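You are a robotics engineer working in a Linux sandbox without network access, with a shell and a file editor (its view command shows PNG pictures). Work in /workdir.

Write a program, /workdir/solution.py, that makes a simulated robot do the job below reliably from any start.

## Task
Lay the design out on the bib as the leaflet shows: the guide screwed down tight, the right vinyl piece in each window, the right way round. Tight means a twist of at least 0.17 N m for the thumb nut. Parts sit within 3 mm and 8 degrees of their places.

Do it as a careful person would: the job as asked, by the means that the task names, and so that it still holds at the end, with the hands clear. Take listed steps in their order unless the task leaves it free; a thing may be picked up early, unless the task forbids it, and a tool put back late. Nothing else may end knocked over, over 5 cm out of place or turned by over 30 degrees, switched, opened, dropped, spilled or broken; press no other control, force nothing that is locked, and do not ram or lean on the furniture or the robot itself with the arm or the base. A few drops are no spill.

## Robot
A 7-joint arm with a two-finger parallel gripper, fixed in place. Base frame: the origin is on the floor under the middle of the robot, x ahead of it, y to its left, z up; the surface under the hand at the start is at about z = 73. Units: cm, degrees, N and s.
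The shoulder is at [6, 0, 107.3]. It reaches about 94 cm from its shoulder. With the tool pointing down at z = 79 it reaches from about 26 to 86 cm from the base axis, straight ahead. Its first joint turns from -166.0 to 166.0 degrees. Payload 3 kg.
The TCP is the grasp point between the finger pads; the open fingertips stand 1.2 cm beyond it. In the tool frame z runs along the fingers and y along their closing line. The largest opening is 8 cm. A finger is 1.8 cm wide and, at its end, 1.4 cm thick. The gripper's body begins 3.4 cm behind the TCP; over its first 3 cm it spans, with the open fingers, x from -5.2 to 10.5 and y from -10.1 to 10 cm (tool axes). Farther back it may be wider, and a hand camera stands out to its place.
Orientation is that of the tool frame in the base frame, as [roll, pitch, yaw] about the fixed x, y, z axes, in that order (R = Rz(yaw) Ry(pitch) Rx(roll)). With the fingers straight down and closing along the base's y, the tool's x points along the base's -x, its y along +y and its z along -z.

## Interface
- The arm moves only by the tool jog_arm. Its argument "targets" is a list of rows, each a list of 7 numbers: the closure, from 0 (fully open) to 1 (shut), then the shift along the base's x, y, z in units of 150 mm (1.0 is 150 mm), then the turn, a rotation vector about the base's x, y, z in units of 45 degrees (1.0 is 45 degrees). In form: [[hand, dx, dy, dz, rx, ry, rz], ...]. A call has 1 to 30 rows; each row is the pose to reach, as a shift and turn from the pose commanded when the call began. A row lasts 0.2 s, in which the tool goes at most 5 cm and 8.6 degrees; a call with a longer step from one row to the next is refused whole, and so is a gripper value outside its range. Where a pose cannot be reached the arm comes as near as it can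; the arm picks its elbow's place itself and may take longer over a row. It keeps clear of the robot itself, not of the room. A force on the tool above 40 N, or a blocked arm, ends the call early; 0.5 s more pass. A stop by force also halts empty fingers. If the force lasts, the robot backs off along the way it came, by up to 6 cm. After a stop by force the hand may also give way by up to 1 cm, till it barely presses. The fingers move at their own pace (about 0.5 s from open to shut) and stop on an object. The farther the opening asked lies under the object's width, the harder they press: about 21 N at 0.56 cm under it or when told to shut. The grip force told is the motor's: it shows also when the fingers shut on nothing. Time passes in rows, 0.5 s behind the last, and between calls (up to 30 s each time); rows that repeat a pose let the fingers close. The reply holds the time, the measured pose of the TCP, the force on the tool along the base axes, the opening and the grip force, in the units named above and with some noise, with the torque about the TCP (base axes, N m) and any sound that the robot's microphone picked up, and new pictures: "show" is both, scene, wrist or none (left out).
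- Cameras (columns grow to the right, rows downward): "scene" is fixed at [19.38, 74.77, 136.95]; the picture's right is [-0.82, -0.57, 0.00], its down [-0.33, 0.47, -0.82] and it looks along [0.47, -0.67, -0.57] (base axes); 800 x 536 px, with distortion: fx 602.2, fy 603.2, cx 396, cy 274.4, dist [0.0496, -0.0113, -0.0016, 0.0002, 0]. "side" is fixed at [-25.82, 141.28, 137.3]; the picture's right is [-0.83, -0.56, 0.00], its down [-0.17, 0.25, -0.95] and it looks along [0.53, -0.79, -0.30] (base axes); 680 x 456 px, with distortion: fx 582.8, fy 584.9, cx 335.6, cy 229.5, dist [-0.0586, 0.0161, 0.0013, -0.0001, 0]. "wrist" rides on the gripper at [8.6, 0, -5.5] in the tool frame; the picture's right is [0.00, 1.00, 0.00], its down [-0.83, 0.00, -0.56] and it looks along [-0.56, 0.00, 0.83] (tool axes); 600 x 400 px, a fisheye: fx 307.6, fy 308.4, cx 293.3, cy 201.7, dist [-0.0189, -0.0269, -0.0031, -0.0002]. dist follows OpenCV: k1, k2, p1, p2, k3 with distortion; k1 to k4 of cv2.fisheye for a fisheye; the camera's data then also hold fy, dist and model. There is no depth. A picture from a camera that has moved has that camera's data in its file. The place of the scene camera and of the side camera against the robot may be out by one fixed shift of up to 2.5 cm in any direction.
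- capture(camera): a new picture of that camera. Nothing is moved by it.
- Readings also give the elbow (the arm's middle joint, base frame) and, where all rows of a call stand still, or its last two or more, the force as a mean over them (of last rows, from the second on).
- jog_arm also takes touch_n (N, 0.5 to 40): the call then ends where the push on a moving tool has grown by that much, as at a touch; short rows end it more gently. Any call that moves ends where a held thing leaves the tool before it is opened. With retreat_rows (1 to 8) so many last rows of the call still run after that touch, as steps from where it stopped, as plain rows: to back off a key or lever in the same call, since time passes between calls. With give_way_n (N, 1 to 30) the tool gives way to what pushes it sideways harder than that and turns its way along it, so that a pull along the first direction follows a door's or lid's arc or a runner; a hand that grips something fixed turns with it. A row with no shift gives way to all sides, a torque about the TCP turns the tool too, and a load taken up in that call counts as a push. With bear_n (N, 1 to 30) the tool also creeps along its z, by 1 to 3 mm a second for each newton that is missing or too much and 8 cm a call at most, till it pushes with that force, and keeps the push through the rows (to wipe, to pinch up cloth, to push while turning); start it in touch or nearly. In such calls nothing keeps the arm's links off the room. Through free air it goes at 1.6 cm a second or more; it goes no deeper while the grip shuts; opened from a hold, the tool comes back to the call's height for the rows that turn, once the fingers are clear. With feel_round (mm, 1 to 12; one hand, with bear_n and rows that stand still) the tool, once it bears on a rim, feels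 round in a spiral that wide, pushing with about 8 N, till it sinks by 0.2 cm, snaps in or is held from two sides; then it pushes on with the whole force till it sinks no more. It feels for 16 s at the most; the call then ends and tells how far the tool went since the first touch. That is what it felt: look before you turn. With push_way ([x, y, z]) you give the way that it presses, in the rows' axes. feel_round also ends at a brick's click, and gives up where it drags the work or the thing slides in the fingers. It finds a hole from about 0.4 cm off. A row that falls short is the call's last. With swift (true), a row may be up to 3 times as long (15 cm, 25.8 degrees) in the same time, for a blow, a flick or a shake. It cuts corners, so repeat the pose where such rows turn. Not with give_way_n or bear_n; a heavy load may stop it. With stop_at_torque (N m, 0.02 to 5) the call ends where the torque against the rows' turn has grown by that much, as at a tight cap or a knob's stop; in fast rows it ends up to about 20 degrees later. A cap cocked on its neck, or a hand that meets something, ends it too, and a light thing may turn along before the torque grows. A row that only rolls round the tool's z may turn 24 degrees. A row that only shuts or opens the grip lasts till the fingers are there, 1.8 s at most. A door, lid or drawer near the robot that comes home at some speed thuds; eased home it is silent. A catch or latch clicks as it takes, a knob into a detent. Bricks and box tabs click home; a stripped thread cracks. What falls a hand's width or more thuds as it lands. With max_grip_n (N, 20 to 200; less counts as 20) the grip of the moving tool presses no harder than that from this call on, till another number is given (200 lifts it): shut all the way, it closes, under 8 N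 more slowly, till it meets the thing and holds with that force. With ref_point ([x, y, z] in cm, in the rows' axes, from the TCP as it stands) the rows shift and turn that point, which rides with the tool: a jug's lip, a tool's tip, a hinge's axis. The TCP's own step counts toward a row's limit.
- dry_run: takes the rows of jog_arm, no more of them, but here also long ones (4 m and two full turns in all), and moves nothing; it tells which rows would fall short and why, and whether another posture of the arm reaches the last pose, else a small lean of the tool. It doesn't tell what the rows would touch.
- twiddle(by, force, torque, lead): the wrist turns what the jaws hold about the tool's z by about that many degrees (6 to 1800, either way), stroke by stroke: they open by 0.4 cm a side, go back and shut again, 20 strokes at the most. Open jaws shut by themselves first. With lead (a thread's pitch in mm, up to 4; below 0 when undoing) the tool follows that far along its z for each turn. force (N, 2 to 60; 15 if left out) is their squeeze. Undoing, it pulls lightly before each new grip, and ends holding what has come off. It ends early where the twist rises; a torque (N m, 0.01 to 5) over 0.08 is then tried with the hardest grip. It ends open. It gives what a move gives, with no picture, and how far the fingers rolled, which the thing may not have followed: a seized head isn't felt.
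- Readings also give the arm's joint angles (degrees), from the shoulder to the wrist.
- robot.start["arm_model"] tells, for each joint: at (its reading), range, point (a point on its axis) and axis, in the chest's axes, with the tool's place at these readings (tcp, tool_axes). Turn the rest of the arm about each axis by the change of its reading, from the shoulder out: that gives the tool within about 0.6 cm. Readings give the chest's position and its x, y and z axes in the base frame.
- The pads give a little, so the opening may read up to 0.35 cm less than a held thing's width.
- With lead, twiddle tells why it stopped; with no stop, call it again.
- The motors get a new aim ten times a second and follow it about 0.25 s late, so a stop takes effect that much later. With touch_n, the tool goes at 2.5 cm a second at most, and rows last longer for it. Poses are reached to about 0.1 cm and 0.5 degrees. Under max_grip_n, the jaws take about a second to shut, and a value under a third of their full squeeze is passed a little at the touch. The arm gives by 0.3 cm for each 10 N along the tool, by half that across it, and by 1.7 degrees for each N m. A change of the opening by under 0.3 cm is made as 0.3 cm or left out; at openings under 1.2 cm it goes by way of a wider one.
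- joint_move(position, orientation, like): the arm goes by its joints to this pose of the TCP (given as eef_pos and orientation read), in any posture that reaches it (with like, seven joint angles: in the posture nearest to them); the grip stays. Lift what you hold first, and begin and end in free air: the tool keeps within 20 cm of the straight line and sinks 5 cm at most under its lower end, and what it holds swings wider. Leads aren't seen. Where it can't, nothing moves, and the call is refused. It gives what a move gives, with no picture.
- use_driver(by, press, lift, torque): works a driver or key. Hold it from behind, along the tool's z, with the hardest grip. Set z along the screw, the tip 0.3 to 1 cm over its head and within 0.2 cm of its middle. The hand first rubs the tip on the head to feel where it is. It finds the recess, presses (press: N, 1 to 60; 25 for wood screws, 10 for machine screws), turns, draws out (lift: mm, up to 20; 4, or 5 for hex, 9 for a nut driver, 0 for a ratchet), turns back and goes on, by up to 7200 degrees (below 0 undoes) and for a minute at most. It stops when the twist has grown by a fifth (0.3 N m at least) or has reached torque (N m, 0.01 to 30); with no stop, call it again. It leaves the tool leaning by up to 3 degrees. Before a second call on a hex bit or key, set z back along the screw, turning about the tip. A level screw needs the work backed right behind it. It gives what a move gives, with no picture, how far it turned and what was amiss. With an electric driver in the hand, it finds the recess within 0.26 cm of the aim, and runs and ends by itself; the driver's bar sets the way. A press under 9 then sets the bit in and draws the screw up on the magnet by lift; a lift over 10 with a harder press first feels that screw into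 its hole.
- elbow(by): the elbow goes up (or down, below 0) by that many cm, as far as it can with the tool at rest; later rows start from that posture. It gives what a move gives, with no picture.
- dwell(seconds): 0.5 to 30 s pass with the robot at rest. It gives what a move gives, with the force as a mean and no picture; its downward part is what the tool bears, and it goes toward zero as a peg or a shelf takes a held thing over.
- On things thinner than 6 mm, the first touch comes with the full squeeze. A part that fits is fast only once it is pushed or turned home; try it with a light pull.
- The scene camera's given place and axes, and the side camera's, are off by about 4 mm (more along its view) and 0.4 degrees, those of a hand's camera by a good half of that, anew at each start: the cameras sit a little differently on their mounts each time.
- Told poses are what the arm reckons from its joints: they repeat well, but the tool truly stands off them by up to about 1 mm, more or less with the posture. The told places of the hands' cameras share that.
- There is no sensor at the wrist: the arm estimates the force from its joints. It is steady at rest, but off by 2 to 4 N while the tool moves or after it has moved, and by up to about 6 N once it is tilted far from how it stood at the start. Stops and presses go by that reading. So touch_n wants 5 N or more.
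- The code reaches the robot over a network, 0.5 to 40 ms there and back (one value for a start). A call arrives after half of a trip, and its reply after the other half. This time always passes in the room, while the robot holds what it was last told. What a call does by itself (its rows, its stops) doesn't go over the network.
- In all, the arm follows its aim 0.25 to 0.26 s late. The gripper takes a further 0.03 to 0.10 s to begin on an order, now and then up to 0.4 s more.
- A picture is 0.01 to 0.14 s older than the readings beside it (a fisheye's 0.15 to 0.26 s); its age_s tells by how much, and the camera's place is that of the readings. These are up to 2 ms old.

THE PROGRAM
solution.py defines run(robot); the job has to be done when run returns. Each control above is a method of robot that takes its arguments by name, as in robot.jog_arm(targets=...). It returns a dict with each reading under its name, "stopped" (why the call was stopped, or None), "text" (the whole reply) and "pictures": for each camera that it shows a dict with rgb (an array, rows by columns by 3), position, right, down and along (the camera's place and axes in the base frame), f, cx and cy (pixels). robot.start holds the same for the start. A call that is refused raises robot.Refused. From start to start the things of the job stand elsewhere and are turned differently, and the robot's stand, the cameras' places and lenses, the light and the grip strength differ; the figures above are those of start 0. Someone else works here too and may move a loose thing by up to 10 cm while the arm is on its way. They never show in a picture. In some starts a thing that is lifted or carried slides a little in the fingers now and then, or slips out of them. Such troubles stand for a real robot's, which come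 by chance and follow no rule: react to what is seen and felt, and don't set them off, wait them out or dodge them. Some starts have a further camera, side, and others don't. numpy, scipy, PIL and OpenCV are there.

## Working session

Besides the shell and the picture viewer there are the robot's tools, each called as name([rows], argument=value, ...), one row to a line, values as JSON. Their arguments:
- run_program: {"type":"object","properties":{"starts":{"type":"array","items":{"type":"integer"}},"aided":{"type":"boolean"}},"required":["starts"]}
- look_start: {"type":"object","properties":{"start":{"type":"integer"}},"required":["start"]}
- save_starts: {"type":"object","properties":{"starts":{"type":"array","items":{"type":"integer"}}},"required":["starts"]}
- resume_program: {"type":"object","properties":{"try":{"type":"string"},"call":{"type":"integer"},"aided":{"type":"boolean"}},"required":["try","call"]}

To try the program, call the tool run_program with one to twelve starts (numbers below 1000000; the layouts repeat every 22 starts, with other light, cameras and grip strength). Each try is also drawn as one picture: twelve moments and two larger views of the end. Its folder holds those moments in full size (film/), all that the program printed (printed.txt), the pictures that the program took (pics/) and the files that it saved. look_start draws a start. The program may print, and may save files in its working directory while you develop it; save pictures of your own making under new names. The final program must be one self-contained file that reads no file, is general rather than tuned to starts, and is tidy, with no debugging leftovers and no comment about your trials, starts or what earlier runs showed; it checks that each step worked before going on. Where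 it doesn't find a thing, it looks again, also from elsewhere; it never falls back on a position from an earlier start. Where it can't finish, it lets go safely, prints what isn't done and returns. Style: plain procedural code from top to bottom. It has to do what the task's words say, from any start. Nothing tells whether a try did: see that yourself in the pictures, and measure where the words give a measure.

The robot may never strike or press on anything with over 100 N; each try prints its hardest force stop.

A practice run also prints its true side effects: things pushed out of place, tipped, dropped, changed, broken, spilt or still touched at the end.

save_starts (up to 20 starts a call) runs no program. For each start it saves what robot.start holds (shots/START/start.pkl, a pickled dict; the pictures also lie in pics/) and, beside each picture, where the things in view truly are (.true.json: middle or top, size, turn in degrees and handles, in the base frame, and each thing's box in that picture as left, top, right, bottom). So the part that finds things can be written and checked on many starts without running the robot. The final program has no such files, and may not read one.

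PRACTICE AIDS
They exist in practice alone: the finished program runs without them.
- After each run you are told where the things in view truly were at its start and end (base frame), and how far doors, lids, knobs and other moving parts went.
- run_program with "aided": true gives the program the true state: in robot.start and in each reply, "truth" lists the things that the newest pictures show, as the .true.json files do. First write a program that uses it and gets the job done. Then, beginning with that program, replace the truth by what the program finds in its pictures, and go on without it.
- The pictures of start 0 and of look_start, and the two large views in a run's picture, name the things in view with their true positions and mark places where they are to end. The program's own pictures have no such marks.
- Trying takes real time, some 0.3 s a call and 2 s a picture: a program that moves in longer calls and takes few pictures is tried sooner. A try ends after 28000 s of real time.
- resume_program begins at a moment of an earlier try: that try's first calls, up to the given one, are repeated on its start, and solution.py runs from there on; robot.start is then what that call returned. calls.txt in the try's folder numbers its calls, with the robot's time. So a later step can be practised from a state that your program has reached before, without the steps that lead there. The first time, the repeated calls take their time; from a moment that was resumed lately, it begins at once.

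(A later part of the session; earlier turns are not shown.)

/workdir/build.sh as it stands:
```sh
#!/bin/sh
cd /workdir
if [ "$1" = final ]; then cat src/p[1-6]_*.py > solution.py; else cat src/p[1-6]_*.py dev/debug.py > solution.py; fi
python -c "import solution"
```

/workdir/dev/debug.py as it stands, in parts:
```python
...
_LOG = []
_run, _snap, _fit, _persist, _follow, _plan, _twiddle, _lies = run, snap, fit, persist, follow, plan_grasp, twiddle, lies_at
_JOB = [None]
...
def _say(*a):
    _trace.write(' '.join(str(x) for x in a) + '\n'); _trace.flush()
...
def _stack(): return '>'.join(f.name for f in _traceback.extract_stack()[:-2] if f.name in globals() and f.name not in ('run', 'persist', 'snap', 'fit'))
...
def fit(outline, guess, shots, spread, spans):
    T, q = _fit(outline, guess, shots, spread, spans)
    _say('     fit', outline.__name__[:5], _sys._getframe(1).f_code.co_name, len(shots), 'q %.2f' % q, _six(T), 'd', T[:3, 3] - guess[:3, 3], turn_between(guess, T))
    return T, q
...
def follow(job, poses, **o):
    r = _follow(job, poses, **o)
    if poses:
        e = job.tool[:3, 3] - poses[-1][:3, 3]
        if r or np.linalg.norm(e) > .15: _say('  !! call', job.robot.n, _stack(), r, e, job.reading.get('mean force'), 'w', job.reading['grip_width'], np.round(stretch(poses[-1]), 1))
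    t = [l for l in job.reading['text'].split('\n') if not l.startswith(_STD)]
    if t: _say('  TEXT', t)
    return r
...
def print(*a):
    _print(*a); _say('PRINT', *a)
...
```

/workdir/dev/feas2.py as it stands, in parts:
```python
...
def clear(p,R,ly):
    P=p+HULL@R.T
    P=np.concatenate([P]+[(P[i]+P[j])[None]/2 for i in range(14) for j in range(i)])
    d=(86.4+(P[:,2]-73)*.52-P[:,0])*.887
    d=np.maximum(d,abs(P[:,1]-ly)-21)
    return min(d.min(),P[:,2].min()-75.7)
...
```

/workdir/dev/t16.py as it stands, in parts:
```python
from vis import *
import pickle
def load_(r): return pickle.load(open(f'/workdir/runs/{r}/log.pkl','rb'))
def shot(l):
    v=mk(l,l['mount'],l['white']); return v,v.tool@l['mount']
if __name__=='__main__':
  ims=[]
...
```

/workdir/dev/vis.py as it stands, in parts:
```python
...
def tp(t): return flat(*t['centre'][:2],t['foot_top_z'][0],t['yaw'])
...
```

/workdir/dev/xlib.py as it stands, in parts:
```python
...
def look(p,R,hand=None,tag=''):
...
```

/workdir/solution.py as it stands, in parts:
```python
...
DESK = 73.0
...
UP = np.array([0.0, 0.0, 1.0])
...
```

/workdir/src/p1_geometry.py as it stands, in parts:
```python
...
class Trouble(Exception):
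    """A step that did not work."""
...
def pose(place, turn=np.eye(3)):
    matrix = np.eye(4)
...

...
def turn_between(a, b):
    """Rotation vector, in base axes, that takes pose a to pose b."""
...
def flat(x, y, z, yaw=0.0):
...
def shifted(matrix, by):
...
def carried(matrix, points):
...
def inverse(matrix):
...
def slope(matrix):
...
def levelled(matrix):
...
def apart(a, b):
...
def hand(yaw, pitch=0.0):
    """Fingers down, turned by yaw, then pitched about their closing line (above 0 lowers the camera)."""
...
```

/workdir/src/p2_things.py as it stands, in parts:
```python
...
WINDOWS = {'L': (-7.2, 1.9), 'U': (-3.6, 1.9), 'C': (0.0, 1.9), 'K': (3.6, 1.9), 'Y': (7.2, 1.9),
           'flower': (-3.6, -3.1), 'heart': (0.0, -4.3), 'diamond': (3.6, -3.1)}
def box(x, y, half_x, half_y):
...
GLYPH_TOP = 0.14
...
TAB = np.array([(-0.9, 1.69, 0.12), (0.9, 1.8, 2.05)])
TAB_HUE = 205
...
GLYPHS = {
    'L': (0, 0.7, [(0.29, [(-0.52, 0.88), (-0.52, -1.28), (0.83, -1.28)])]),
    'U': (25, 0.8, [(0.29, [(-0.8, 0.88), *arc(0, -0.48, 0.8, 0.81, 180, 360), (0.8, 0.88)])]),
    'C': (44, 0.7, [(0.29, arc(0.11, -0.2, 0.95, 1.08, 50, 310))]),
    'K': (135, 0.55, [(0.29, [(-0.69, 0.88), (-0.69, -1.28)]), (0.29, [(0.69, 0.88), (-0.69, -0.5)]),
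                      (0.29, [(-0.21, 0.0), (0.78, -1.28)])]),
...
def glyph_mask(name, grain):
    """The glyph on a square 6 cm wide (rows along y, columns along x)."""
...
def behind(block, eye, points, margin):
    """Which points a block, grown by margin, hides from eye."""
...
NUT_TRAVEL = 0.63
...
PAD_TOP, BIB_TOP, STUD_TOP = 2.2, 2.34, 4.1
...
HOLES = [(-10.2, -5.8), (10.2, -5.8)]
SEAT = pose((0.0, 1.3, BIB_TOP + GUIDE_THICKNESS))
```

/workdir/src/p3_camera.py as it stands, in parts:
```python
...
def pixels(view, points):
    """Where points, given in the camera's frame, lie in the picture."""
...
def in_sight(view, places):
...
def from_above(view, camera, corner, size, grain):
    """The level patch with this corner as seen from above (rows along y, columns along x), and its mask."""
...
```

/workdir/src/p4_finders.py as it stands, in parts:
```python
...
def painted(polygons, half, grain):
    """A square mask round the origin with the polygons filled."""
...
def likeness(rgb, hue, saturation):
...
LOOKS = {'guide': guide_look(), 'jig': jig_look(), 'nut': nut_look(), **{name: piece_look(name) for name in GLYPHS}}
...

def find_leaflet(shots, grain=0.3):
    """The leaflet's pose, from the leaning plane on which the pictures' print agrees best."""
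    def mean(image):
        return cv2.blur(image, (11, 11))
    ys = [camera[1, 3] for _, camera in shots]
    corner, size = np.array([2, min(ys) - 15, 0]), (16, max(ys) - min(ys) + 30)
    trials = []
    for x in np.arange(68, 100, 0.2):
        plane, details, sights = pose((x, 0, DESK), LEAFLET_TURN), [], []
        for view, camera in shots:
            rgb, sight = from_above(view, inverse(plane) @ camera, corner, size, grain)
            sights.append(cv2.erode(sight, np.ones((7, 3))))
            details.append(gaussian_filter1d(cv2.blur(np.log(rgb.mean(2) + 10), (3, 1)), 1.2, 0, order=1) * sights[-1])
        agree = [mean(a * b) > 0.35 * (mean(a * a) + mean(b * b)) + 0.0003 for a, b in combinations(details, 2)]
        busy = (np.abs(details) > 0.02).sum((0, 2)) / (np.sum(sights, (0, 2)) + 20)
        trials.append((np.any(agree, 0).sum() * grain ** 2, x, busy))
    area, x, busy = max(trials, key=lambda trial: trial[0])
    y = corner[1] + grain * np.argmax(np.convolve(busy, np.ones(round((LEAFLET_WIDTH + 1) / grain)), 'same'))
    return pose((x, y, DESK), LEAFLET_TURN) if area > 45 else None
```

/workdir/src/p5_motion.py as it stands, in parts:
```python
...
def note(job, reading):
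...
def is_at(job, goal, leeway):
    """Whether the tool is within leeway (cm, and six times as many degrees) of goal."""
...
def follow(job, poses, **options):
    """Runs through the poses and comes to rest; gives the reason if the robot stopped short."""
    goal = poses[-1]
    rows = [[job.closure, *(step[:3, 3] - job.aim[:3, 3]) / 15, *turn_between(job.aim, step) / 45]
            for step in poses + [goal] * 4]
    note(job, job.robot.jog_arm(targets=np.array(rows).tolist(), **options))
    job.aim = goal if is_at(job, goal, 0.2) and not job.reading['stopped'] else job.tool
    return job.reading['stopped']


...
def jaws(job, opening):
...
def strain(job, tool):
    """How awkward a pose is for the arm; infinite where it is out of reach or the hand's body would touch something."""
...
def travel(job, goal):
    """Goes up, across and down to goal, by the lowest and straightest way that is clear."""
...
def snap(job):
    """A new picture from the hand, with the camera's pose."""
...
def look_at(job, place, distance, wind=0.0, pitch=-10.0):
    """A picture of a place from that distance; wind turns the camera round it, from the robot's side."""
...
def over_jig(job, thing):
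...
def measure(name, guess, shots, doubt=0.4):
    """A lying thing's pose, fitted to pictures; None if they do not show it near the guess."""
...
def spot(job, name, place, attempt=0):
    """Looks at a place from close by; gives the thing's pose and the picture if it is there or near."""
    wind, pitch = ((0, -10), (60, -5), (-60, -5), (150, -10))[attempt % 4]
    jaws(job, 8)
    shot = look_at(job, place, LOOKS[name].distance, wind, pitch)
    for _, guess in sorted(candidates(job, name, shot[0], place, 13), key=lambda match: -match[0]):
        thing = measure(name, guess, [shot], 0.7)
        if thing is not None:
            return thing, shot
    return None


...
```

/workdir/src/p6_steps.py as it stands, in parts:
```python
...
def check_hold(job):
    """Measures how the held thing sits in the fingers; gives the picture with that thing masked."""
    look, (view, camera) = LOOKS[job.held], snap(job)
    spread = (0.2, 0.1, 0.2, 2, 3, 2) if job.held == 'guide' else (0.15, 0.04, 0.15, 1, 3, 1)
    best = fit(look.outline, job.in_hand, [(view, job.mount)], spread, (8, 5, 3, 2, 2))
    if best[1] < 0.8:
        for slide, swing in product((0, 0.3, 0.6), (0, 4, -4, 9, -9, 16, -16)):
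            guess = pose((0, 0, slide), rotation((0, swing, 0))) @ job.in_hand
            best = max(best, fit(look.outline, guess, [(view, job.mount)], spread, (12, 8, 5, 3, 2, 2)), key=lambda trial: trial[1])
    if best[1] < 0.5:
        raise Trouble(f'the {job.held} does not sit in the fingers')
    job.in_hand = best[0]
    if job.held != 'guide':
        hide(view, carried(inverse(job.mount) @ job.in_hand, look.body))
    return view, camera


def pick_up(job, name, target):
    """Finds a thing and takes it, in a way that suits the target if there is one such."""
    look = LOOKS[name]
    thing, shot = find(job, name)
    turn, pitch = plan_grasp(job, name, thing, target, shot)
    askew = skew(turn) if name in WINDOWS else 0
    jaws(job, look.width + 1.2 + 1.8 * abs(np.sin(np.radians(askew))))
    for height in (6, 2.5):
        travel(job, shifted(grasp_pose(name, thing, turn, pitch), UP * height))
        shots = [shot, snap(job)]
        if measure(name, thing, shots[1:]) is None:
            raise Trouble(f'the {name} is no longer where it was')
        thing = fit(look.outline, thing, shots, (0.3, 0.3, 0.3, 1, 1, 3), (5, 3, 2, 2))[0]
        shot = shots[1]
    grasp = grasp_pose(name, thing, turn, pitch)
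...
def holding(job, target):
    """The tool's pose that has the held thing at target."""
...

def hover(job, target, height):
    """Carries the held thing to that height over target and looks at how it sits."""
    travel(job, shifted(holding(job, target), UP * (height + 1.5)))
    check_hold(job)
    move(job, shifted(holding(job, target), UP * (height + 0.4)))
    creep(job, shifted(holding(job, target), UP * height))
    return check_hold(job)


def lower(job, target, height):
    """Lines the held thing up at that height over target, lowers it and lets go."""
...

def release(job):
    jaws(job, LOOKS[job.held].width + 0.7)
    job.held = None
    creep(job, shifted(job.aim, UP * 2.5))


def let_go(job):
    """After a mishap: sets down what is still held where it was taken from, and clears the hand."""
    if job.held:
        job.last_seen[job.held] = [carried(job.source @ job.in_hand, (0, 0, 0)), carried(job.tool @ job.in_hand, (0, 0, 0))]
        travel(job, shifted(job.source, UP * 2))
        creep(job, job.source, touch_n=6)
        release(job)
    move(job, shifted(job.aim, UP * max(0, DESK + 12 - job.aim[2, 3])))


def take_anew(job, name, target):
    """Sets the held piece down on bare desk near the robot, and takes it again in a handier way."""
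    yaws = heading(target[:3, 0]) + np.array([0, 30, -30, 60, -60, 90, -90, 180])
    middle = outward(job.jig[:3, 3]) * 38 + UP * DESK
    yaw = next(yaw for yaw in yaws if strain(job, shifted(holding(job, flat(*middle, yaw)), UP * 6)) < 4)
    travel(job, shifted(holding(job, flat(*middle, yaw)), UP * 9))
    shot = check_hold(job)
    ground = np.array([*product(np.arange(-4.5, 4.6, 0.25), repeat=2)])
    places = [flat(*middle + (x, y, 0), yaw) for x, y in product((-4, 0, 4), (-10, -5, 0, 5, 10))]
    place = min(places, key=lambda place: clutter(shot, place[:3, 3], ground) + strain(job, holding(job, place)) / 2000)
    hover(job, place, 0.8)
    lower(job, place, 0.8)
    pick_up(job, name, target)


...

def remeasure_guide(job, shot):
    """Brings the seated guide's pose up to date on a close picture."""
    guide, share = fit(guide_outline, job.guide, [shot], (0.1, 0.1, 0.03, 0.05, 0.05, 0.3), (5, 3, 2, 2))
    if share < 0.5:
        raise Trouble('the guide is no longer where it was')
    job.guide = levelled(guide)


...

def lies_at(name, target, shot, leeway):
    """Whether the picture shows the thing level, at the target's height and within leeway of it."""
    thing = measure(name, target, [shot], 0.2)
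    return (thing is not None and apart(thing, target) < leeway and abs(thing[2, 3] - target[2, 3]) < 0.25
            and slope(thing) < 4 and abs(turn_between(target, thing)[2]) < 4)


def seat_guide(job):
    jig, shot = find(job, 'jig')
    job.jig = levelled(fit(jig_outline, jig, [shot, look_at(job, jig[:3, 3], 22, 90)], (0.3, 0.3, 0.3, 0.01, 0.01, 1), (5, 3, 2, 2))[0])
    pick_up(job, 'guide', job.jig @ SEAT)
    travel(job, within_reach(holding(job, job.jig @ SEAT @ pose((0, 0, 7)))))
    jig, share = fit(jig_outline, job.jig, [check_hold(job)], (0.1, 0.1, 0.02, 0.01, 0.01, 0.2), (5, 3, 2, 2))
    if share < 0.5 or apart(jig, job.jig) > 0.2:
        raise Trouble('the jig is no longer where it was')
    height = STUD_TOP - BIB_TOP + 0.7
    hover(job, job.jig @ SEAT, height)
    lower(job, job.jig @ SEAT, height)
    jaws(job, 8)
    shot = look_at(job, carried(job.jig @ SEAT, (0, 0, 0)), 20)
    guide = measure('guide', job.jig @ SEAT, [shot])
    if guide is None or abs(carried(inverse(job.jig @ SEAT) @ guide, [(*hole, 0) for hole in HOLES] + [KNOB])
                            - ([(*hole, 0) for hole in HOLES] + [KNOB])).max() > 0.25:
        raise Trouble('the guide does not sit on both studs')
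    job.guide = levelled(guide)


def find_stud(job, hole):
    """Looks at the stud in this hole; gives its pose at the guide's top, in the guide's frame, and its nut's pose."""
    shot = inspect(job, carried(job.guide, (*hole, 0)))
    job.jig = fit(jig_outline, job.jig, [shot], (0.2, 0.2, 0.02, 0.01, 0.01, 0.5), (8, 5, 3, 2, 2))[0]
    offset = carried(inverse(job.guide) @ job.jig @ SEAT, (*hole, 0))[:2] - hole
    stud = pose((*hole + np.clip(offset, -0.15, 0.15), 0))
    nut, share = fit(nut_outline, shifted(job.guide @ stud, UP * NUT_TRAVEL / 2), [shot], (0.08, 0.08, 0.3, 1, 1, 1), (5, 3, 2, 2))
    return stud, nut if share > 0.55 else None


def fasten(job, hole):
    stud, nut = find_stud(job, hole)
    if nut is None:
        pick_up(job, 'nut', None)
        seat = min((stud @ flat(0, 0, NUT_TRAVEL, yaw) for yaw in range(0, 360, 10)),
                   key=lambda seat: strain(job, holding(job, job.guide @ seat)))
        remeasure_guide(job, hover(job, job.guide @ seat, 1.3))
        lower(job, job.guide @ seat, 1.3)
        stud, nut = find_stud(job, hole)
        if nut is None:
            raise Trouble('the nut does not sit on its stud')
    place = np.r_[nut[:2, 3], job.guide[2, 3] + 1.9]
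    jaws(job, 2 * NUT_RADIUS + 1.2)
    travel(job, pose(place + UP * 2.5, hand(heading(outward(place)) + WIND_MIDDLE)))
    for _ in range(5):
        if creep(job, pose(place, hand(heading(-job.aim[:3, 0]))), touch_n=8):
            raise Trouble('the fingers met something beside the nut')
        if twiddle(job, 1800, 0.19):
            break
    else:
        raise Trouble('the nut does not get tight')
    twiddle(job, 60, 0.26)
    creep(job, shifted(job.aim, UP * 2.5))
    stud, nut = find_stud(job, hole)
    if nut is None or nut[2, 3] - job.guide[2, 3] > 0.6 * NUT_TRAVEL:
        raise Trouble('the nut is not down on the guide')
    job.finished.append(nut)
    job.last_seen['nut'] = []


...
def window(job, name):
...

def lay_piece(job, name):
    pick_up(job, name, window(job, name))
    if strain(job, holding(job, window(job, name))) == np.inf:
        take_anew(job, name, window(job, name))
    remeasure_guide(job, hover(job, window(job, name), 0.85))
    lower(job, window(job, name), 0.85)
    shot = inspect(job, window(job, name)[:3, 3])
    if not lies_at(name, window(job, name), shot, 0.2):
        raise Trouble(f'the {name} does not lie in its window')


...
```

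```bash
cd /workdir && python - <<'E'
p='src/p4_finders.py'; s=open(p).read()
s=s.replace('''def find_leaflet(''','''def resembles(name, thing, shot, grain=0.05):
    """Whether the picture has this piece's glyph and tab, each in its colour, where the pose puts them."""
    view, camera = shot[0], inverse(thing) @ shot[1]
    glyph, corner = glyph_mask(name, grain), np.array([-3, -3, GLYPH_TOP])
    rgb, sight = from_above(view, camera, corner, (len(glyph) * grain,) * 2, grain)
    film, foot = (painted([box(0, y, *half)], 3, grain) & (sight > 0) for y, half in ((-0.3, (1.45, 1.5)), (1.52, (0.7, 0.15))))
    rows, columns = np.nonzero(film)
    film[rows, columns] = ~behind(TAB, camera[:3, 3], np.c_[columns, rows, 0 * rows] * grain + corner, 0.06)
    if film.sum() < 1000 or not foot.any() or likeness(rgb, TAB_HUE, 0.6)[foot].mean() < 0.4:
        return False
    colour = likeness(rgb, *GLYPHS[name][:2])[film]
    return colour.std() > 0.1 and glyph[film].any() and np.corrcoef(colour, glyph[film])[0, 1] > 0.74


def find_leaflet(''')
open(p,'w').write(s)

p='src/p5_motion.py'; s=open(p).read()
s=s.replace('''    job.aim = goal if is_at(job, goal, 0.2) and not job.reading['stopped'] else job.tool
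    return job.reading['stopped']
''','''    stopped = job.reading['stopped']
    job.aim = goal if is_at(job, goal, 0.2) and not stopped else job.tool
    if job.held and 'left the tool' in (stopped or ''):
        raise lost(job)
    return stopped


def lost(job):
    """Notes where the held thing was when it got away; gives the mishap."""
    name, job.held = job.held, None
    job.last_seen[name] = [(job.tool @ job.in_hand)[:3, 3] * (1, 1, 0) + (DESK + 1) * UP] + job.last_seen[name][-1:]
    return Trouble(f'the {name} is not in the fingers')
''')
s=s.replace('''        if thing is not None:
            return thing, shot
''','''        if thing is not None and (name not in GLYPHS or resembles(name, thing, shot)):
            return thing, shot
''')
open(p,'w').write(s)

p='src/p6_steps.py'; s=open(p).read()
s=s.replace('''    if best[1] < 0.5:
        raise Trouble(f'the {job.held} does not sit in the fingers')
''','''    if best[1] < 0.5:
        if job.reading['grip_width'] < 0.02 + look.width / 4:
            raise lost(job)
        raise Trouble(f'the {job.held} does not sit well in the fingers')
''')
s=s.replace("jaws(job, look.width + 1.2 + 1.8","jaws(job, look.width + 0.9 + 1.8")
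a=s.index('def hover('); b=s.index('def release(')
s=s[:a]+'''def put(job, target, height):
    """Carries the held thing to that height over target, lines it up, lowers it and lets go.

    Where it catches on a rim, it is lifted, measured again and tried a little aside.
    """
    travel(job, shifted(holding(job, target), UP * (height + 1.5)))
    check_hold(job)
    for aside in ((0, 0), (0.05, 0), (-0.05, 0), (0, 0.06), (0, -0.06), (0.12, 0), (-0.12, 0)):
        creep(job, shifted(holding(job, target), UP * height))
        shot = check_hold(job)
        if job.guide is not None and over_jig(job, target):
            on_guide = inverse(job.guide) @ target
            remeasure_guide(job, [shot])
            target = job.guide @ on_guide
        tool = holding(job, target @ pose((*aside, 0)))
        creep(job, shifted(tool, UP * (height - 0.2)))
        if not is_at(job, shifted(tool, UP * (height - 0.2)), 0.2):
            raise Trouble(f'the arm does not get the {job.held} over its place')
        creep(job, tool, touch_n=8)
        if job.tool[2, 3] - tool[2, 3] < 0.25:
            job.last_seen[job.held] = [target[:3, 3]]
            return release(job)
    raise Trouble(f'the {job.held} does not go down into its place')


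'''+s[b:]
s=s.replace('''    jaws(job, LOOKS[job.held].width + 0.7)
    job.held = None
''','''    name, job.held = job.held, None
    jaws(job, LOOKS[name].width + 0.7)
''')
s=s.replace('''        job.last_seen[job.held] = [carried(job.source @ job.in_hand, (0, 0, 0)), carried(job.tool @ job.in_hand, (0, 0, 0))]
''','''        job.last_seen[job.held] = [(job.source @ job.in_hand)[:3, 3]]
''')
s=s.replace('''    hover(job, place, 0.8)
    lower(job, place, 0.8)
''','''    put(job, place, 0.8)
''')
a=s.index('def remeasure_guide('); b=s.index('def seat_guide(')
s=s[:a]+'''def remeasure_guide(job, shots):
    """Brings the seated guide's pose up to date on close pictures."""
    guide, share = fit(guide_outline, job.guide, shots, (0.1, 0.1, 0.03, 0.05, 0.05, 0.3), (5, 3, 2, 2))
    if share < 0.5:
        raise Trouble('the guide is no longer where it was')
    job.guide = levelled(guide)


def inspect(job, place, distance=15):
    """Pictures of a place on the seated guide from two sides, on which the guide is measured anew."""
    jaws(job, 8)
    shots = [look_at(job, place, distance, wind + (0, 45, -45)[job.attempt % 3], -4) for wind in (100, 0)]
    remeasure_guide(job, shots)
    return shots


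'''+s[b:]
s=s.replace('''    height = STUD_TOP - BIB_TOP + 0.7
    hover(job, job.jig @ SEAT, height)
    lower(job, job.jig @ SEAT, height)
''','''    put(job, job.jig @ SEAT, STUD_TOP - BIB_TOP + 0.7)
''')
s=s.replace('''    shot = inspect(job, carried(job.guide, (*hole, 0)))
    job.jig = fit(jig_outline, job.jig, [shot],''','''    shots = inspect(job, carried(job.guide, (*hole, 0)))
    job.jig = fit(jig_outline, job.jig, shots,''').replace("UP * NUT_TRAVEL / 2), [shot],","UP * NUT_TRAVEL / 2), shots,")
s=s.replace('''        remeasure_guide(job, hover(job, job.guide @ seat, 1.3))
        lower(job, job.guide @ seat, 1.3)
''','''        put(job, job.guide @ seat, 1.3)
''')
a=s.index('def lay_piece(')
s=s[:a]+'''def lies_in_window(job, name, shots):
    """Whether the pictures show the piece flat on the bib, in its window and the right way round."""
    target = window(job, name)
    piece = measure(name, target, shots, 0.2)
    return (piece is not None and apart(piece, target) < 0.2 and abs(piece[2, 3] - target[2, 3]) < 0.18
            and slope(piece) < 3.5 and abs(turn_between(target, piece)[2]) < 4)


def lay_piece(job, name):
    if name in job.laid and lies_in_window(job, name, inspect(job, window(job, name)[:3, 3])):
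        return
    job.laid.discard(name)
    pick_up(job, name, window(job, name))
    if strain(job, holding(job, window(job, name))) == np.inf:
        take_anew(job, name, window(job, name))
    put(job, window(job, name), 0.85)
    job.laid.add(name)
    if not lies_in_window(job, name, [snap(job), *inspect(job, window(job, name)[:3, 3])]):
        raise Trouble(f'the {name} does not seem to lie in its window')


def review(job):
    """Looks over the finished design, and sees to any piece that is in doubt."""
    shots = inspect(job, job.guide[:3, 3], 18)
    for name in [name for name in WINDOWS if not lies_in_window(job, name, shots)]:
        lay_piece(job, name)


def persist(job, step, *arguments):
    """Does a step, and after a mishap does it again, up to eight times."""
    for job.attempt in range(8):
        try:
            if job.attempt:
                let_go(job)
            return step(job, *arguments)
        except (Trouble, job.robot.Refused) as trouble:
            print(f'Mishap: {trouble}.')
    raise Trouble('it went wrong eight times')


def withdraw(job):
    let_go(job)
    jaws(job, 8)
    travel(job, pose((50, job.aim[1, 3], DESK + 25), hand(0)))


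def run(robot):
    job = SimpleNamespace(robot=robot, closure=0.0, held=None, in_hand=None, source=None, attempt=0, surveys=0,
                          leaflet=None, jig=None, guide=None, last_seen={}, emptied=[], finished=[], laid=set())
    note(job, robot.start)
    picture = robot.start['pictures']['wrist']
    job.aim = job.tool
    job.mount = inverse(job.tool) @ pose(picture['position'], Rotation.from_matrix(
        np.transpose([picture['right'], picture['down'], picture['along']])).as_matrix())
    steps = [('looking round', get_bearings), ('checking the camera', calibrate), ('the guide', seat_guide),
             *((f'nut {k + 1}', fasten, hole) for k, hole in enumerate(HOLES)),
             *((f'the {name}', lay_piece, name) for name in WINDOWS), ('the last look', review)]
    try:
        while steps:
            persist(job, *steps[0][1:])
            steps.pop(0)
        print('Done.')
    except Trouble as trouble:
        print(f'Stopped, as {trouble}. Not done:', ', '.join(step[0] for step in steps))
    try:
        persist(job, withdraw)
    except Trouble:
        print('The hand could not be drawn clear.')
'''
open(p,'w').write(s)

p='dev/debug.py'; s=open(p).read()
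s=s.replace("_twiddle, _lies = run, snap, fit, persist, follow, plan_grasp, twiddle, lies_at","_twiddle, _lies, _creep, _res = run, snap, fit, persist, follow, plan_grasp, twiddle, lies_in_window, creep, resembles")
s=s.replace('''def lies_at(name, target, shot, leeway):
    r = _lies(name, target, shot, leeway); _say('  LIES', name, r); return r
''','''def lies_in_window(job, name, shots):
    r = _lies(job, name, shots); _say('  LIES', name, r); return r
def resembles(name, *a):
    r = _res(name, *a); _say('  RESEMBLES', name, r); return r
def creep(job, goal, **o):
    r = _creep(job, goal, **o)
    if _sys._getframe(1).f_code.co_name == 'put': _say('  creep', 'DOWN' if o else '', 'STOP' if r else '', job.tool[:3, 3] - goal[:3, 3], turn_between(goal, job.tool), job.reading.get('mean force'))
    return r
''').replace("outline.__name__[:5]","getattr(outline, '__name__', 'piece')[:5]")
s=s.replace("        if r or np.linalg.norm(e) > .15: _say('  !! call', job.robot.n, _stack(), r,","        if r or np.linalg.norm(e) > .15: _say('  !! call', job.robot.n, _stack(), r and r[:60],").replace("if not l.startswith(_STD)]","if not l.startswith(_STD + ('stopped',))]")
open(p,'w').write(s)
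E
./build.sh; cd dev; cat > t20.py <<'E'
from t16 import *
R={}
for r in sys.argv[1:]:
  for k,l in enumerate(load_(r)):
    if l['held'] or not ('spot' in l['tag'] or l['tag'].endswith('pick_up')): continue
    v,c=shot(l)
    for t in l['truth']:
        if 'vinyl' not in t['name']: continue
        T=tp(t); u=pixels(v,carried(inverse(c),T[:3,3]))
        if np.hypot(*(u-v.centre))>170 or not in_sight(v,u[None])[0] or np.linalg.norm((T-c)[:3,3])>22: continue
        kind=t['name'].split()[1]
        def ok(n,T): return resembles(n,fit(LOOKS[n].outline,T,[(v,c)],(.7,.7,.7,2,2,5),(12,8,5,3,2,2))[0],(v,c))
        if kind in('ring','star'): R.setdefault(kind,[]).append(ok('U',T))
        else:
            R.setdefault(kind,[]).append(sum(ok(n,T) for n in ([kind] if kind!='letter' else 'LUCKY')))
            if kind in('diamond','flower'): R.setdefault('flip',[]).append(ok(kind,T@flat(0,-.2,0,180 if kind=='diamond' else 72)@flat(0,.2,0)))
for k in R: print(k,len(R[k]),np.mean(R[k]).round(2))
E
python t20.py 020_start1 020_start2
```

```text
letter 73 1.0
ring 8 0.0
diamond 39 1.0
flip 62 0.02
flower 23 1.0
heart 15 0.93
star 2 0.0
```

run_program(starts=[3,9,20], aided=true)

```text
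start 3: the program ran to its end; ended at 1177 s after 484 calls; force stops 0; side effects: none; picture: runs/021_start3/film.png
truly, at the start (base frame, cm): pressing jig middle [71.9, 4.3, 75.0], turned -91.0 degrees; vinyl letter middle [48.3, -15.7, 74.0], turned 7.0 degrees; vinyl letter middle [61.8, -19.2, 74.5], turned -119.0 degrees; vinyl heart motif middle [80.0, -21.4, 74.5], turned 83.0 degrees; vinyl letter middle [67.4, -18.1, 74.5], turned 10.0 degrees; vinyl letter middle [67.5, -29.9, 74.5], turned -40.0 degrees; vinyl diamond motif middle [73.6, -28.0, 74.5], turned -87.0 degrees; vinyl letter middle [80.6, -28.1, 74.5], turned 145.0 degrees; vinyl flower motif middle [73.7, -18.1, 74.5], turned -149.0 degrees; placement guide middle [68.2, 39.7, 75.0], turned 179.0 degrees; thumb nut middle [59.8, 28.2, 74.2], turned -1.0 degrees; thumb nut middle [77.6, 28.7, 74.2], turned 42.0 degrees
truly, at the end (base frame, cm): pressing jig middle [71.8, 4.3, 75.0], turned -90.0 degrees; vinyl letter middle [75.0, 0.6, 76.4], turned -90.0 degrees; vinyl letter middle [75.1, 7.9, 76.4], turned -90.0 degrees; vinyl heart motif middle [68.9, 4.3, 76.4], turned -91.0 degrees; vinyl letter middle [75.0, -3.0, 76.4], turned -90.0 degrees; vinyl letter middle [75.1, 11.4, 76.4], turned -90.0 degrees; vinyl diamond motif middle [70.1, 0.6, 76.4], turned -91.0 degrees; vinyl letter middle [75.0, 4.2, 76.4], turned -91.0 degrees; vinyl flower motif middle [70.1, 7.9, 76.4], turned -90.0 degrees; placement guide middle [73.3, 4.2, 76.9], turned -90.0 degrees; thumb nut middle [67.2, -5.8, 76.5], turned -14.0 degrees; thumb nut middle [67.4, 14.6, 76.5], turned 65.0 degrees; vinyl star motif middle [59.2, -28.0, 74.5], turned -98.0 degrees; guide tray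 middle [68.2, 36.6, 73.6], turned -91.0 degrees
Done.

start 9: the program ran to its end; ended at 931 s after 353 calls; force stops 0; side effects: none; picture: runs/021_start9/film.png
truly, at the start (base frame, cm): pressing jig middle [61.0, 3.1, 75.0], turned -171.0 degrees; vinyl letter middle [49.0, -28.3, 74.0], turned 62.0 degrees; vinyl letter middle [59.9, -19.3, 74.5], turned -160.0 degrees; vinyl heart motif middle [73.1, -25.2, 74.5], turned -11.0 degrees; vinyl letter middle [79.4, -31.3, 74.5], turned -5.0 degrees; vinyl letter middle [80.4, -23.7, 74.5], turned 180.0 degrees; vinyl diamond motif middle [65.8, -28.7, 74.5], turned -13.0 degrees; vinyl letter middle [72.9, -37.8, 74.5], turned 163.0 degrees; vinyl flower motif middle [82.1, -37.3, 74.5], turned -98.0 degrees; placement guide middle [72.9, 44.5, 75.0], turned 178.0 degrees; thumb nut middle [62.4, 22.3, 73.7], turned -173.0 degrees; thumb nut middle [79.4, 33.7, 74.2], turned -170.0 degrees; vinyl star motif middle [59.2, -28.0, 74.5], turned -98.0 degrees; vinyl ring motif middle [66.4, -35.2, 74.5], turned -85.0 degrees; transfer tray middle [70.0, -28.0, 73.6], turned -90.0 degrees
truly, at the end (base frame, cm): pressing jig middle [61.0, 3.0, 75.0], turned -171.0 degrees; vinyl letter middle [49.0, -28.3, 74.0], turned 62.0 degrees; vinyl letter middle [59.9, -19.3, 74.5], turned -160.0 degrees; vinyl heart motif middle [73.1, -25.2, 74.5], turned -11.0 degrees; vinyl letter middle [79.4, -31.3, 74.5], turned -5.0 degrees; vinyl letter middle [80.4, -23.7, 74.5], turned 180.0 degrees; vinyl diamond motif middle [65.8, -28.7, 74.5], turned -14.0 degrees; vinyl letter middle [72.9, -37.8, 74.5], turned 163.0 degrees; vinyl flower motif middle [82.1, -37.3, 74.5], turned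 -98.0 degrees; placement guide middle [61.2, 1.7, 76.9], turned -171.0 degrees; thumb nut middle [70.4, 9.0, 76.5], turned 174.0 degrees; thumb nut middle [50.2, 6.0, 76.5], turned -151.0 degrees; vinyl star motif middle [59.2, -28.0, 74.5], turned -98.0 degrees; transfer tray middle [70.0, -28.0, 73.6], turned -90.0 degrees; vinyl ring motif middle [66.4, -35.2, 74.5], turned -85.0 degrees
Mishap: the guide does not sit on both studs.
Mishap: the arm does not get there.
Mishap: the arm does not get there.
Mishap: the arm does not get there.
Mishap: the arm does not get there.
Mishap: the arm does not get there.
Mishap: the arm does not get there.
Mishap: the arm does not get there.
Mishap: the arm does not get there.
Stopped, as it went wrong eight times. Not done: nut 2, the L, the U, the C, the K, the Y, the flower, the heart, the diamond, the last look
Mishap: the arm does not get there.
Mishap: the arm does not get there.
Mishap: the arm does not get there.
Mishap: the arm does not get there.
Mishap: the arm does not get there.
Mishap: the arm does not get there.
Mishap: the arm does not get there.
Mishap: the arm does not get there.
The hand could not be drawn clear.

start 20: the program ran to its end; ended at 1204 s after 481 calls; force stops 0; side effects: none; picture: runs/021_start20/film.png
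truly, at the start (base frame, cm): pressing jig middle [73.5, 0.6, 75.0], turned -89.0 degrees; vinyl letter middle [40.2, -25.7, 74.0], turned -60.0 degrees; vinyl letter middle [59.6, -27.6, 74.5], turned 175.0 degrees; vinyl heart motif middle [64.8, -26.8, 74.5], turned 178.0 degrees; vinyl letter middle [67.5, -33.3, 74.5], turned 113.0 degrees; vinyl letter middle [78.2, -22.5, 74.5], turned -87.0 degrees; vinyl diamond motif middle [74.6, -31.4, 74.5], turned 91.0 degrees; vinyl letter middle [77.9, -41.1, 74.5], turned -107.0 degrees; vinyl flower motif middle [83.6, -31.4, 74.5], turned -167.0 degrees; placement guide middle [69.0, 36.6, 75.0], turned -179.0 degrees; thumb nut middle [67.1, 24.5, 74.2], turned -121.0 degrees; thumb nut middle [78.2, 23.8, 74.2], turned 17.0 degrees; guide tray middle [69.0, 33.5, 73.6], turned -89.0 degrees
truly, at the end (base frame, cm): pressing jig middle [73.4, 0.6, 75.0], turned -89.0 degrees; vinyl letter middle [76.7, -3.0, 76.4], turned -89.0 degrees; vinyl letter middle [76.6, 4.3, 76.4], turned -88.0 degrees; vinyl heart motif middle [70.4, 0.6, 76.4], turned -89.0 degrees; vinyl letter middle [76.8, -6.5, 76.4], turned -89.0 degrees; vinyl letter middle [76.4, 7.9, 76.4], turned -88.0 degrees; vinyl diamond motif middle [71.7, -3.1, 76.4], turned -89.0 degrees; vinyl letter middle [76.6, 0.7, 76.4], turned -88.0 degrees; vinyl flower motif middle [71.5, 4.1, 76.4], turned -88.0 degrees; placement guide middle [74.8, 0.6, 76.9], turned -88.0 degrees; thumb nut middle [68.6, 10.7, 76.5], turned -140.0 degrees; thumb nut middle [69.1, -9.7, 76.5], turned -70.0 degrees; vinyl star motif middle [59.5, -32.9, 74.5], turned -98.0 degrees
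Done.
```

```bash
cd /workdir; grep -n "" runs/021_start9/trace.txt | cut -c1-230 | grep -A22 "== seat_guide" | tail -8;  grep -B14 "does not sit on both" runs/021_start9/trace.txt | cut -c1-200; grep -n "" runs/021_start9/trace.txt | cut -c1-250 | awk '/fasten \(\(10.2/{f=1} f' | grep -v "fit \|pick_up" | head -34
```

```text
47:     fit guide check_hold 1 q 0.97 [  0.01   6.78   1.39 179.95   0.15  -0.06] d [-0.01 -0.02  0.05] [ 0.05 -0.15 -0.07]
48:#23 call 83 seat_guide>check_hold [  62.12   -4.87   84.2  -179.7     0.1  -171.5 ] w 1.76 q3 -19.6
49:     fit guide check_hold 1 q 0.97 [   0.      6.78    1.39 -179.98    0.08   -0.03] d [-0.01  0.    0.  ] [ 0.06 -0.08  0.03]
50:     fit jig_o seat_guide 1 q 0.69 [  60.95    3.06   73.12    0.      0.   -171.17] d [ 0.   -0.   -0.01] [-0.   -0.    0.24]
51:#24 call 86 seat_guide>put>check_hold [  62.12   -4.9    81.24  179.9    -0.1  -171.5 ] w 1.76 q3 -17.6
52:     fit guide check_hold 1 q 0.97 [  0.     6.78   1.39 179.99   0.07  -0.06] d [ 0.  0. -0.] [-0.03 -0.01 -0.03]
53:  creep   [ 0.03  0.09 -0.03] [ 0.09  0.18 -0.04] [-1.35, -0.49, -1.86]
54:#25 call 88 seat_guide>put>check_hold [  62.18   -4.85   79.7   179.9    -0.1  -171.5 ] w 1.76 q3 -16.6
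#22 call 80 seat_guide>pick_up>check_hold [  72.71   37.72   76.83 -179.9     0.2   178.1 ] w 1.76 q3 -12.9
     fit guide check_hold 1 q 0.97 [  0.01   6.78   1.39 179.95   0.15  -0.06] d [-0.01 -0.02  0.05] [ 0.05 -0.15 -0.07]
#23 call 83 seat_guide>check_hold [  62.12   -4.87   84.2  -179.7     0.1  -171.5 ] w 1.76 q3 -19.6
     fit guide check_hold 1 q 0.97 [   0.      6.78    1.39 -179.98    0.08   -0.03] d [-0.01  0.    0.  ] [ 0.06 -0.08  0.03]
     fit jig_o seat_guide 1 q 0.69 [  60.95    3.06   73.12    0.      0.   -171.17] d [ 0.   -0.   -0.01] [-0.   -0.    0.24]
#24 call 86 seat_guide>put>check_hold [  62.12   -4.9    81.24  179.9    -0.1  -171.5 ] w 1.76 q3 -17.6
     fit guide check_hold 1 q 0.97 [  0.     6.78   1.39 179.99   0.07  -0.06] d [ 0.  0. -0.] [-0.03 -0.01 -0.03]
  creep   [ 0.03  0.09 -0.03] [ 0.09  0.18 -0.04] [-1.35, -0.49, -1.86]
#25 call 88 seat_guide>put>check_hold [  62.18   -4.85   79.7   179.9    -0.1  -171.5 ] w 1.76 q3 -16.6
     fit guide check_hold 1 q 0.97 [  0.01   6.78   1.39 179.97   0.04  -0.05] d [ 0. -0. -0.] [-0.01 -0.03  0.01]
  creep   [-0.03 -0.04 -0.02] [-0.09  0.13 -0.04] [-1.47, -0.47, -1.72]
  creep DOWN  [ 0.01 -0.    0.06] [-0.09  0.13 -0.04] [-2.23, -1.66, -1.83]
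#26 call 96 seat_guide>look_at [  62.87    1.87   88.06  179.7    -9.8  -177.9 ] w 7.97 q3 -21.0
     fit guide measure 1 q 0.07 [  61.13    1.8    76.03    0.41    0.71 -171.63] d [-0.02  0.03  0.15] [-0.3  -0.76 -0.23]
PRINT Mishap: the guide does not sit on both studs.
144:== fasten ((10.2, -5.8),) call 235 clock 607.8
145:#61 call 239 fasten>find_stud>inspect>look_at [  49.44    8.11   83.52 -179.8    -4.1   -72.7 ] w 7.96 q3 17.2
146:#62 call 241 fasten>find_stud>inspect>look_at [  52.5     6.24   83.55 -180.     -4.   -172.3 ] w 7.96 q3 5.5
152:  PLAN nut (20, 6)
182:#67 call 260 fasten>put>check_hold [  50.01    5.79   81.02 -179.7     4.6  -131.3 ] w 2.36 q3 19.2
184:  creep   [-0.03  0.03 -0.  ] [-0.22 -0.19  0.04] [-0.85, 0.77, -2.3]
185:#68 call 262 fasten>put>check_hold [  50.      5.8    79.53 -179.6     6.1  -131.3 ] w 2.36 q3 17.9
188:  creep   [ 0.03  0.01 -0.06] [ 0.4  -0.03 -0.  ] [-0.92, 1.15, -1.77]
189:  !! call 264 fasten>put>creep>creep stopped in row 8: the force on the tool changed by as much a [ 0.02 -0.01 -0.01] None w 2.36 [-36.2   1.2]
190:  creep DOWN STOP [ 0.02 -0.01 -0.01] [ 0.06 -0.12  0.07] None
191:#69 call 270 fasten>find_stud>inspect>look_at [ 49.44   8.14  83.47 179.9   -3.9  -72.2 ] w 7.99 q3 27.7
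192:  POSTURE joint_move [-18.3, 13.6, 29.5, 123.7, -9.6, 45.0, -38.2]
193:#70 call 276 fasten>find_stud>inspect>look_at [  52.48    6.29   83.45 -179.9    -4.2  -172.2 ] w 7.99 q3 -2.2
197:  TW (1800, 0.19) 1090.0 None [  50.24    5.99   77.48 -179.3     0.2    41.7 ]
198:  TW (1800, 0.19) 900.0 None [  50.23    5.98   77.52 -179.2     0.2    41.1 ]
199:  TW (1800, 0.19) 135.0 the twist at the wrist rose to the torque asked for [ 50.2    5.97  77.66 180.     0.4  102.8 ]
200:  TW (60, 0.26) 60.0 None [ 50.17   5.93  77.67 179.6    0.1   42.5 ]
201:  !! call 290 fasten>find_stud>inspect>look_at>straighten>travel>move None [-9.64 -1.31 -0.01] None w 7.97 [-23.5   0. ]
202:  TEXT ['out of reach, approached as far as the arm can: row 5 (row 5: joint 7 at its end (1 is at the shoulder); short by 0.4 cm and 6.0 degrees)']
203:  !! call 291 fasten>find_stud>inspect>look_at>straighten>travel>move None [-9.61 -1.53  0.01] None w 7.97 [-23.5   0. ]
204:  TEXT ['out of reach, approached as far as the arm can: row 2 (row 2: joint 2, 7 at its end (1 is at the shoulder); short by 0.5 cm and 7.0 degrees)']
205:  !! call 292 fasten>find_stud>inspect>look_at>straighten>travel>move None [-9.64 -1.74  0.11] None w 7.97 [-23.5   0. ]
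206:  TEXT ['out of reach, approached as far as the arm can: row 2 (row 2: joint 2, 7 at its end (1 is at the shoulder); short by 0.6 cm and 7.0 degrees)']
207:PRINT Mishap: the arm does not get there.
208:  !! call 294 fasten>find_stud>inspect>look_at>straighten>travel>move None [-9.64 -1.42  0.03] None w 7.97 [-23.5   0. ]
209:  TEXT ['out of reach, approached as far as the arm can: row 2 (row 2: joint 2, 7 at its end (1 is at the shoulder); short by 0.6 cm and 7.0 degrees)']
210:  !! call 295 fasten>find_stud>inspect>look_at>straighten>travel>move None [-9.65 -1.66  0.01] None w 7.97 [-23.5   0. ]
211:  TEXT ['out of reach, approached as far as the arm can: row 2 (row 2: joint 2, 7 at its end (1 is at the shoulder); short by 0.6 cm and 7.0 degrees)']
212:  !! call 296 fasten>find_stud>inspect>look_at>straighten>travel>move None [-9.63 -1.88  0.  ] None w 7.97 [-23.5   0. ]
213:  TEXT ['out of reach, approached as far as the arm can: row 2 (row 2: joint 2, 7 at its end (1 is at the shoulder); short by 0.6 cm and 7.0 degrees)']
214:PRINT Mishap: the arm does not get there.
215:  !! call 298 fasten>find_stud>inspect>look_at>straighten>travel>move None [-9.73 -1.26  0.09] None w 7.97 [-23.5   0. ]
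216:  TEXT ['out of reach, approached as far as the arm can: row 2 (row 2: joint 2, 7 at its end (1 is at the shoulder); short by 0.6 cm and 7.0 degrees)']
217:  !! call 299 fasten>find_stud>inspect>look_at>straighten>travel>move None [-9.73 -1.51  0.08] None w 7.97 [-23.5   0. ]
```

```bash
cd /workdir && for r in 021_start3 021_start20; do grep "creep\|LIES\|PLAN" runs/$r/trace.txt | grep -v "!!" | cut -c1-120 | awk '/PLAN/{printf "\n%s", $0; next} /DOWN/{printf " | %s", $0; next} /LIES/{printf " %s", $3; next} {n++; if(n%2==0) printf " | %s", substr($0,9,40)}' | cut -c1-260; done; grep -B1 LIES runs/021_start*/trace.txt | grep fit | cut -c24-150 | awk 'NR%4==0'
```

```text
  PLAN guide (115, 0) |   [-0.01 -0.02  0.04] [-0.03 -0.03 -0.15 |   creep DOWN  [ 0.05 -0.06  0.02] [-0.03 -0.03 -0.15] [-2.09, 2.23, 0.81]
  PLAN nut (20, 0) |   [0.07 0.05 0.01] [0.28 0.02 0.26] [-1. |   creep DOWN  [-0.01 -0.04 -0.09] [-0.15  0.28 -0.24] [1.41, 3.66, -0.76]
  PLAN nut (40, 0) |   [ 0.02  0.04 -0.  ] [ 0.05 -0.41  0.22 |   creep DOWN  [0.07 0.09 0.03] [-0.04  0.17 -0.19] [-0.16, 2.15, 0.53]
  PLAN L (180, 0) |   [-0.03  0.03  0.04] [ 0.29 -0.2   0.16 |   creep DOWN STOP [0.05 0.03 0.48] [-0.01  0.1   0.16] None |   [-0.01  0.03  0.  ] [0.04 0.1  0.17] [ |   creep DOWN  [-0.06 -0.    0.1 ] [ 0.24 -0.4  -0.33] [-1.97, -1.04, 1.94] True
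  PLAN U (180, 0) |   [ 0.04 -0.04 -0.04] [ 0.18  0.38 -0.2  |   creep DOWN  [0.02 0.08 0.03] [-0.13 -0.01  0.3 ] [-0.21, 0.33, -0.39] True
  PLAN C (180, 3) |   [-0.   -0.   -0.01] [ 0.17 -0.07 -0.03 |   creep DOWN  [-0.    0.01  0.01] [-0.23  0.23 -0.11] [-1.47, 0.43, 0.49] True
  PLAN K (0, 0) |   [0.   0.01 0.06] [ 0.2   0.31 -0.34] [ |   creep DOWN  [ 0.   -0.02  0.01] [ 0.29 -0.09  0.06] [-2.57, 1.05, 2.38] True
  PLAN Y (0, 0) |   [-0.05  0.03  0.02] [-0.34 -0.16  0.04 |   creep DOWN  [-0.   -0.04 -0.06] [-0.34 -0.16  0.04] [-0.11, 0.06, 3.85] True
  PLAN flower (180, 0) |   [-0.01 -0.06 -0.01] [ 0.28 -0.01 -0.25 |   creep DOWN  [0.03 0.01 0.05] [-0.11  0.19  0.25] [-2.1, 1.6, 1.05] True
  PLAN heart (180, 0) |   [ 0.    0.03 -0.04] [ 0.38 -0.24 -0.04 |   creep DOWN  [ 0.01 -0.02  0.07] [-0.02  0.06 -0.04] [-1.58, -1.09, -0.09] True
  PLAN diamond (180, 0) |   [-0.06  0.01  0.03] [-0.07  0.02 -0.15 |   creep DOWN  [ 0.02 -0.02 -0.04] [-0.07  0.02 -0.15] [-0.32, -0.62, 1.85] True True True True True True True True True

  PLAN guide (110, 0) |   [-0.01 -0.   -0.04] [-0.13 -0.03 -0.19 |   creep DOWN  [0.03 0.01 0.09] [-0.06 -0.22  0.31] [-1.54, -0.98, 0.08]
  PLAN nut (60, 0) |   [-0.01 -0.06 -0.02] [ 0.14 -0.08  0.18 |   creep DOWN STOP [-0.03 -0.05  0.03] [ 0.13  0.06 -0.32] None
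  PLAN nut (110, 0) |   [-0.    0.   -0.04] [0.17 0.18 0.4 ] [ |   creep DOWN STOP [ 0.02  0.03 -0.02] [ 0.17  0.18 -0.  ] [0.32, -0.89, 0.13]
  PLAN L (0, -15) |   [ 0.03 -0.05 -0.04] [-0.1   0.15  0.06 |   creep DOWN  [-0.    0.01  0.06] [-0.1   0.15  0.06] [0.04, -1.19, 0.55] True
  PLAN U (180, 0) |   [-0.02 -0.05  0.01] [-0.08  0.15 -0.17 |   creep DOWN  [0.06 0.   0.  ] [ 0.33 -0.14  0.33] [0.28, -1.29, 0.67] True
  PLAN C (210, -27) |   [0.03 0.02 0.05] [-0.06 -0.09 -0.12] [ |   creep DOWN  [-0.01 -0.03  0.03] [-0.06 -0.09 -0.12] [-1.08, 0.5, 4.75] True
  PLAN K (180, 0) |   [-0.05  0.07  0.03] [-0.01 -0.19 -0.33 |   creep DOWN  [-0.04  0.02 -0.  ] [-0.31  0.21  0.18] [-0.63, 1.2, 1.05] True
  PLAN Y (180, 0) |   [ 0.06 -0.01  0.03] [-0.24 -0.16  0.02 |   creep DOWN  [-0.01  0.03 -0.01] [-0.24 -0.16  0.02] [-0.17, -0.31, 2.63] True
  PLAN flower (160, 18) |   [ 0.01  0.09 -0.05] [-0.32  0.    0.45 |   creep DOWN  [-0.03 -0.07  0.04] [-0.32  0.   -0.05] [0.25, -0.07, -0.11] True
  PLAN heart (180, 0) |   [ 0.01 -0.01  0.04] [0.06 0.09 0.18] [ |   creep DOWN  [-0.01  0.05 -0.02] [-0.04 -0.01 -0.32] [0.77, -0.1, 2.25] True
  PLAN diamond (180, 0) |   [ 0.01 -0.01 -0.04] [ 0.15 -0.05 -0.02 |   creep DOWN  [ 0.07 -0.01  0.04] [ 0.15 -0.05 -0.02] [-0.54, 0.36, 1.36] True True True True True True True True True
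txt-     fit piece measure 3 q 0.91 [ 76.65  -2.9   75.28   0.45   0.06 -89.2 ] d [-0.01 -0.05 -0.04] [ 0.07 -0.45 -0.74]
txt-     fit piece measure 3 q 0.85 [ 71.66  -3.02  75.29   0.75   0.2  -89.02] d [ 0.01 -0.02 -0.02] [ 0.22 -0.75 -0.59]
txt-     fit piece measure 2 q 0.90 [ 76.62  -2.92  75.22  -0.38  -0.89 -89.18] d [-0.01 -0.06 -0.07] [-0.9   0.36 -0.74]
txt-     fit piece measure 2 q 0.84 [ 71.64  -3.03  75.23   0.93  -1.16 -88.92] d [ 0.01 -0.03 -0.05] [-1.14 -0.96 -0.46]
xt-     fit piece measure 3 q 0.86 [ 74.98   0.51  75.33  -0.11  -0.79 -90.67] d [-0.02 -0.04 -0.03] [-0.79  0.12  0.  ]
xt-     fit piece measure 3 q 0.84 [ 70.03   0.57  75.31   0.77   0.56 -91.19] d [ 0.04  0.   -0.05] [ 0.54 -0.78 -0.55]
xt-     fit piece measure 2 q 0.87 [ 74.94   0.49  75.32  -0.5   -1.47 -90.92] d [-0.05 -0.04 -0.03] [-1.46  0.52 -0.23]
xt-     fit piece measure 2 q 0.82 [ 70.02   0.58  75.34   0.7   -0.93 -91.05] d [ 0.02 -0.01 -0.01] [-0.94 -0.69 -0.35]
```

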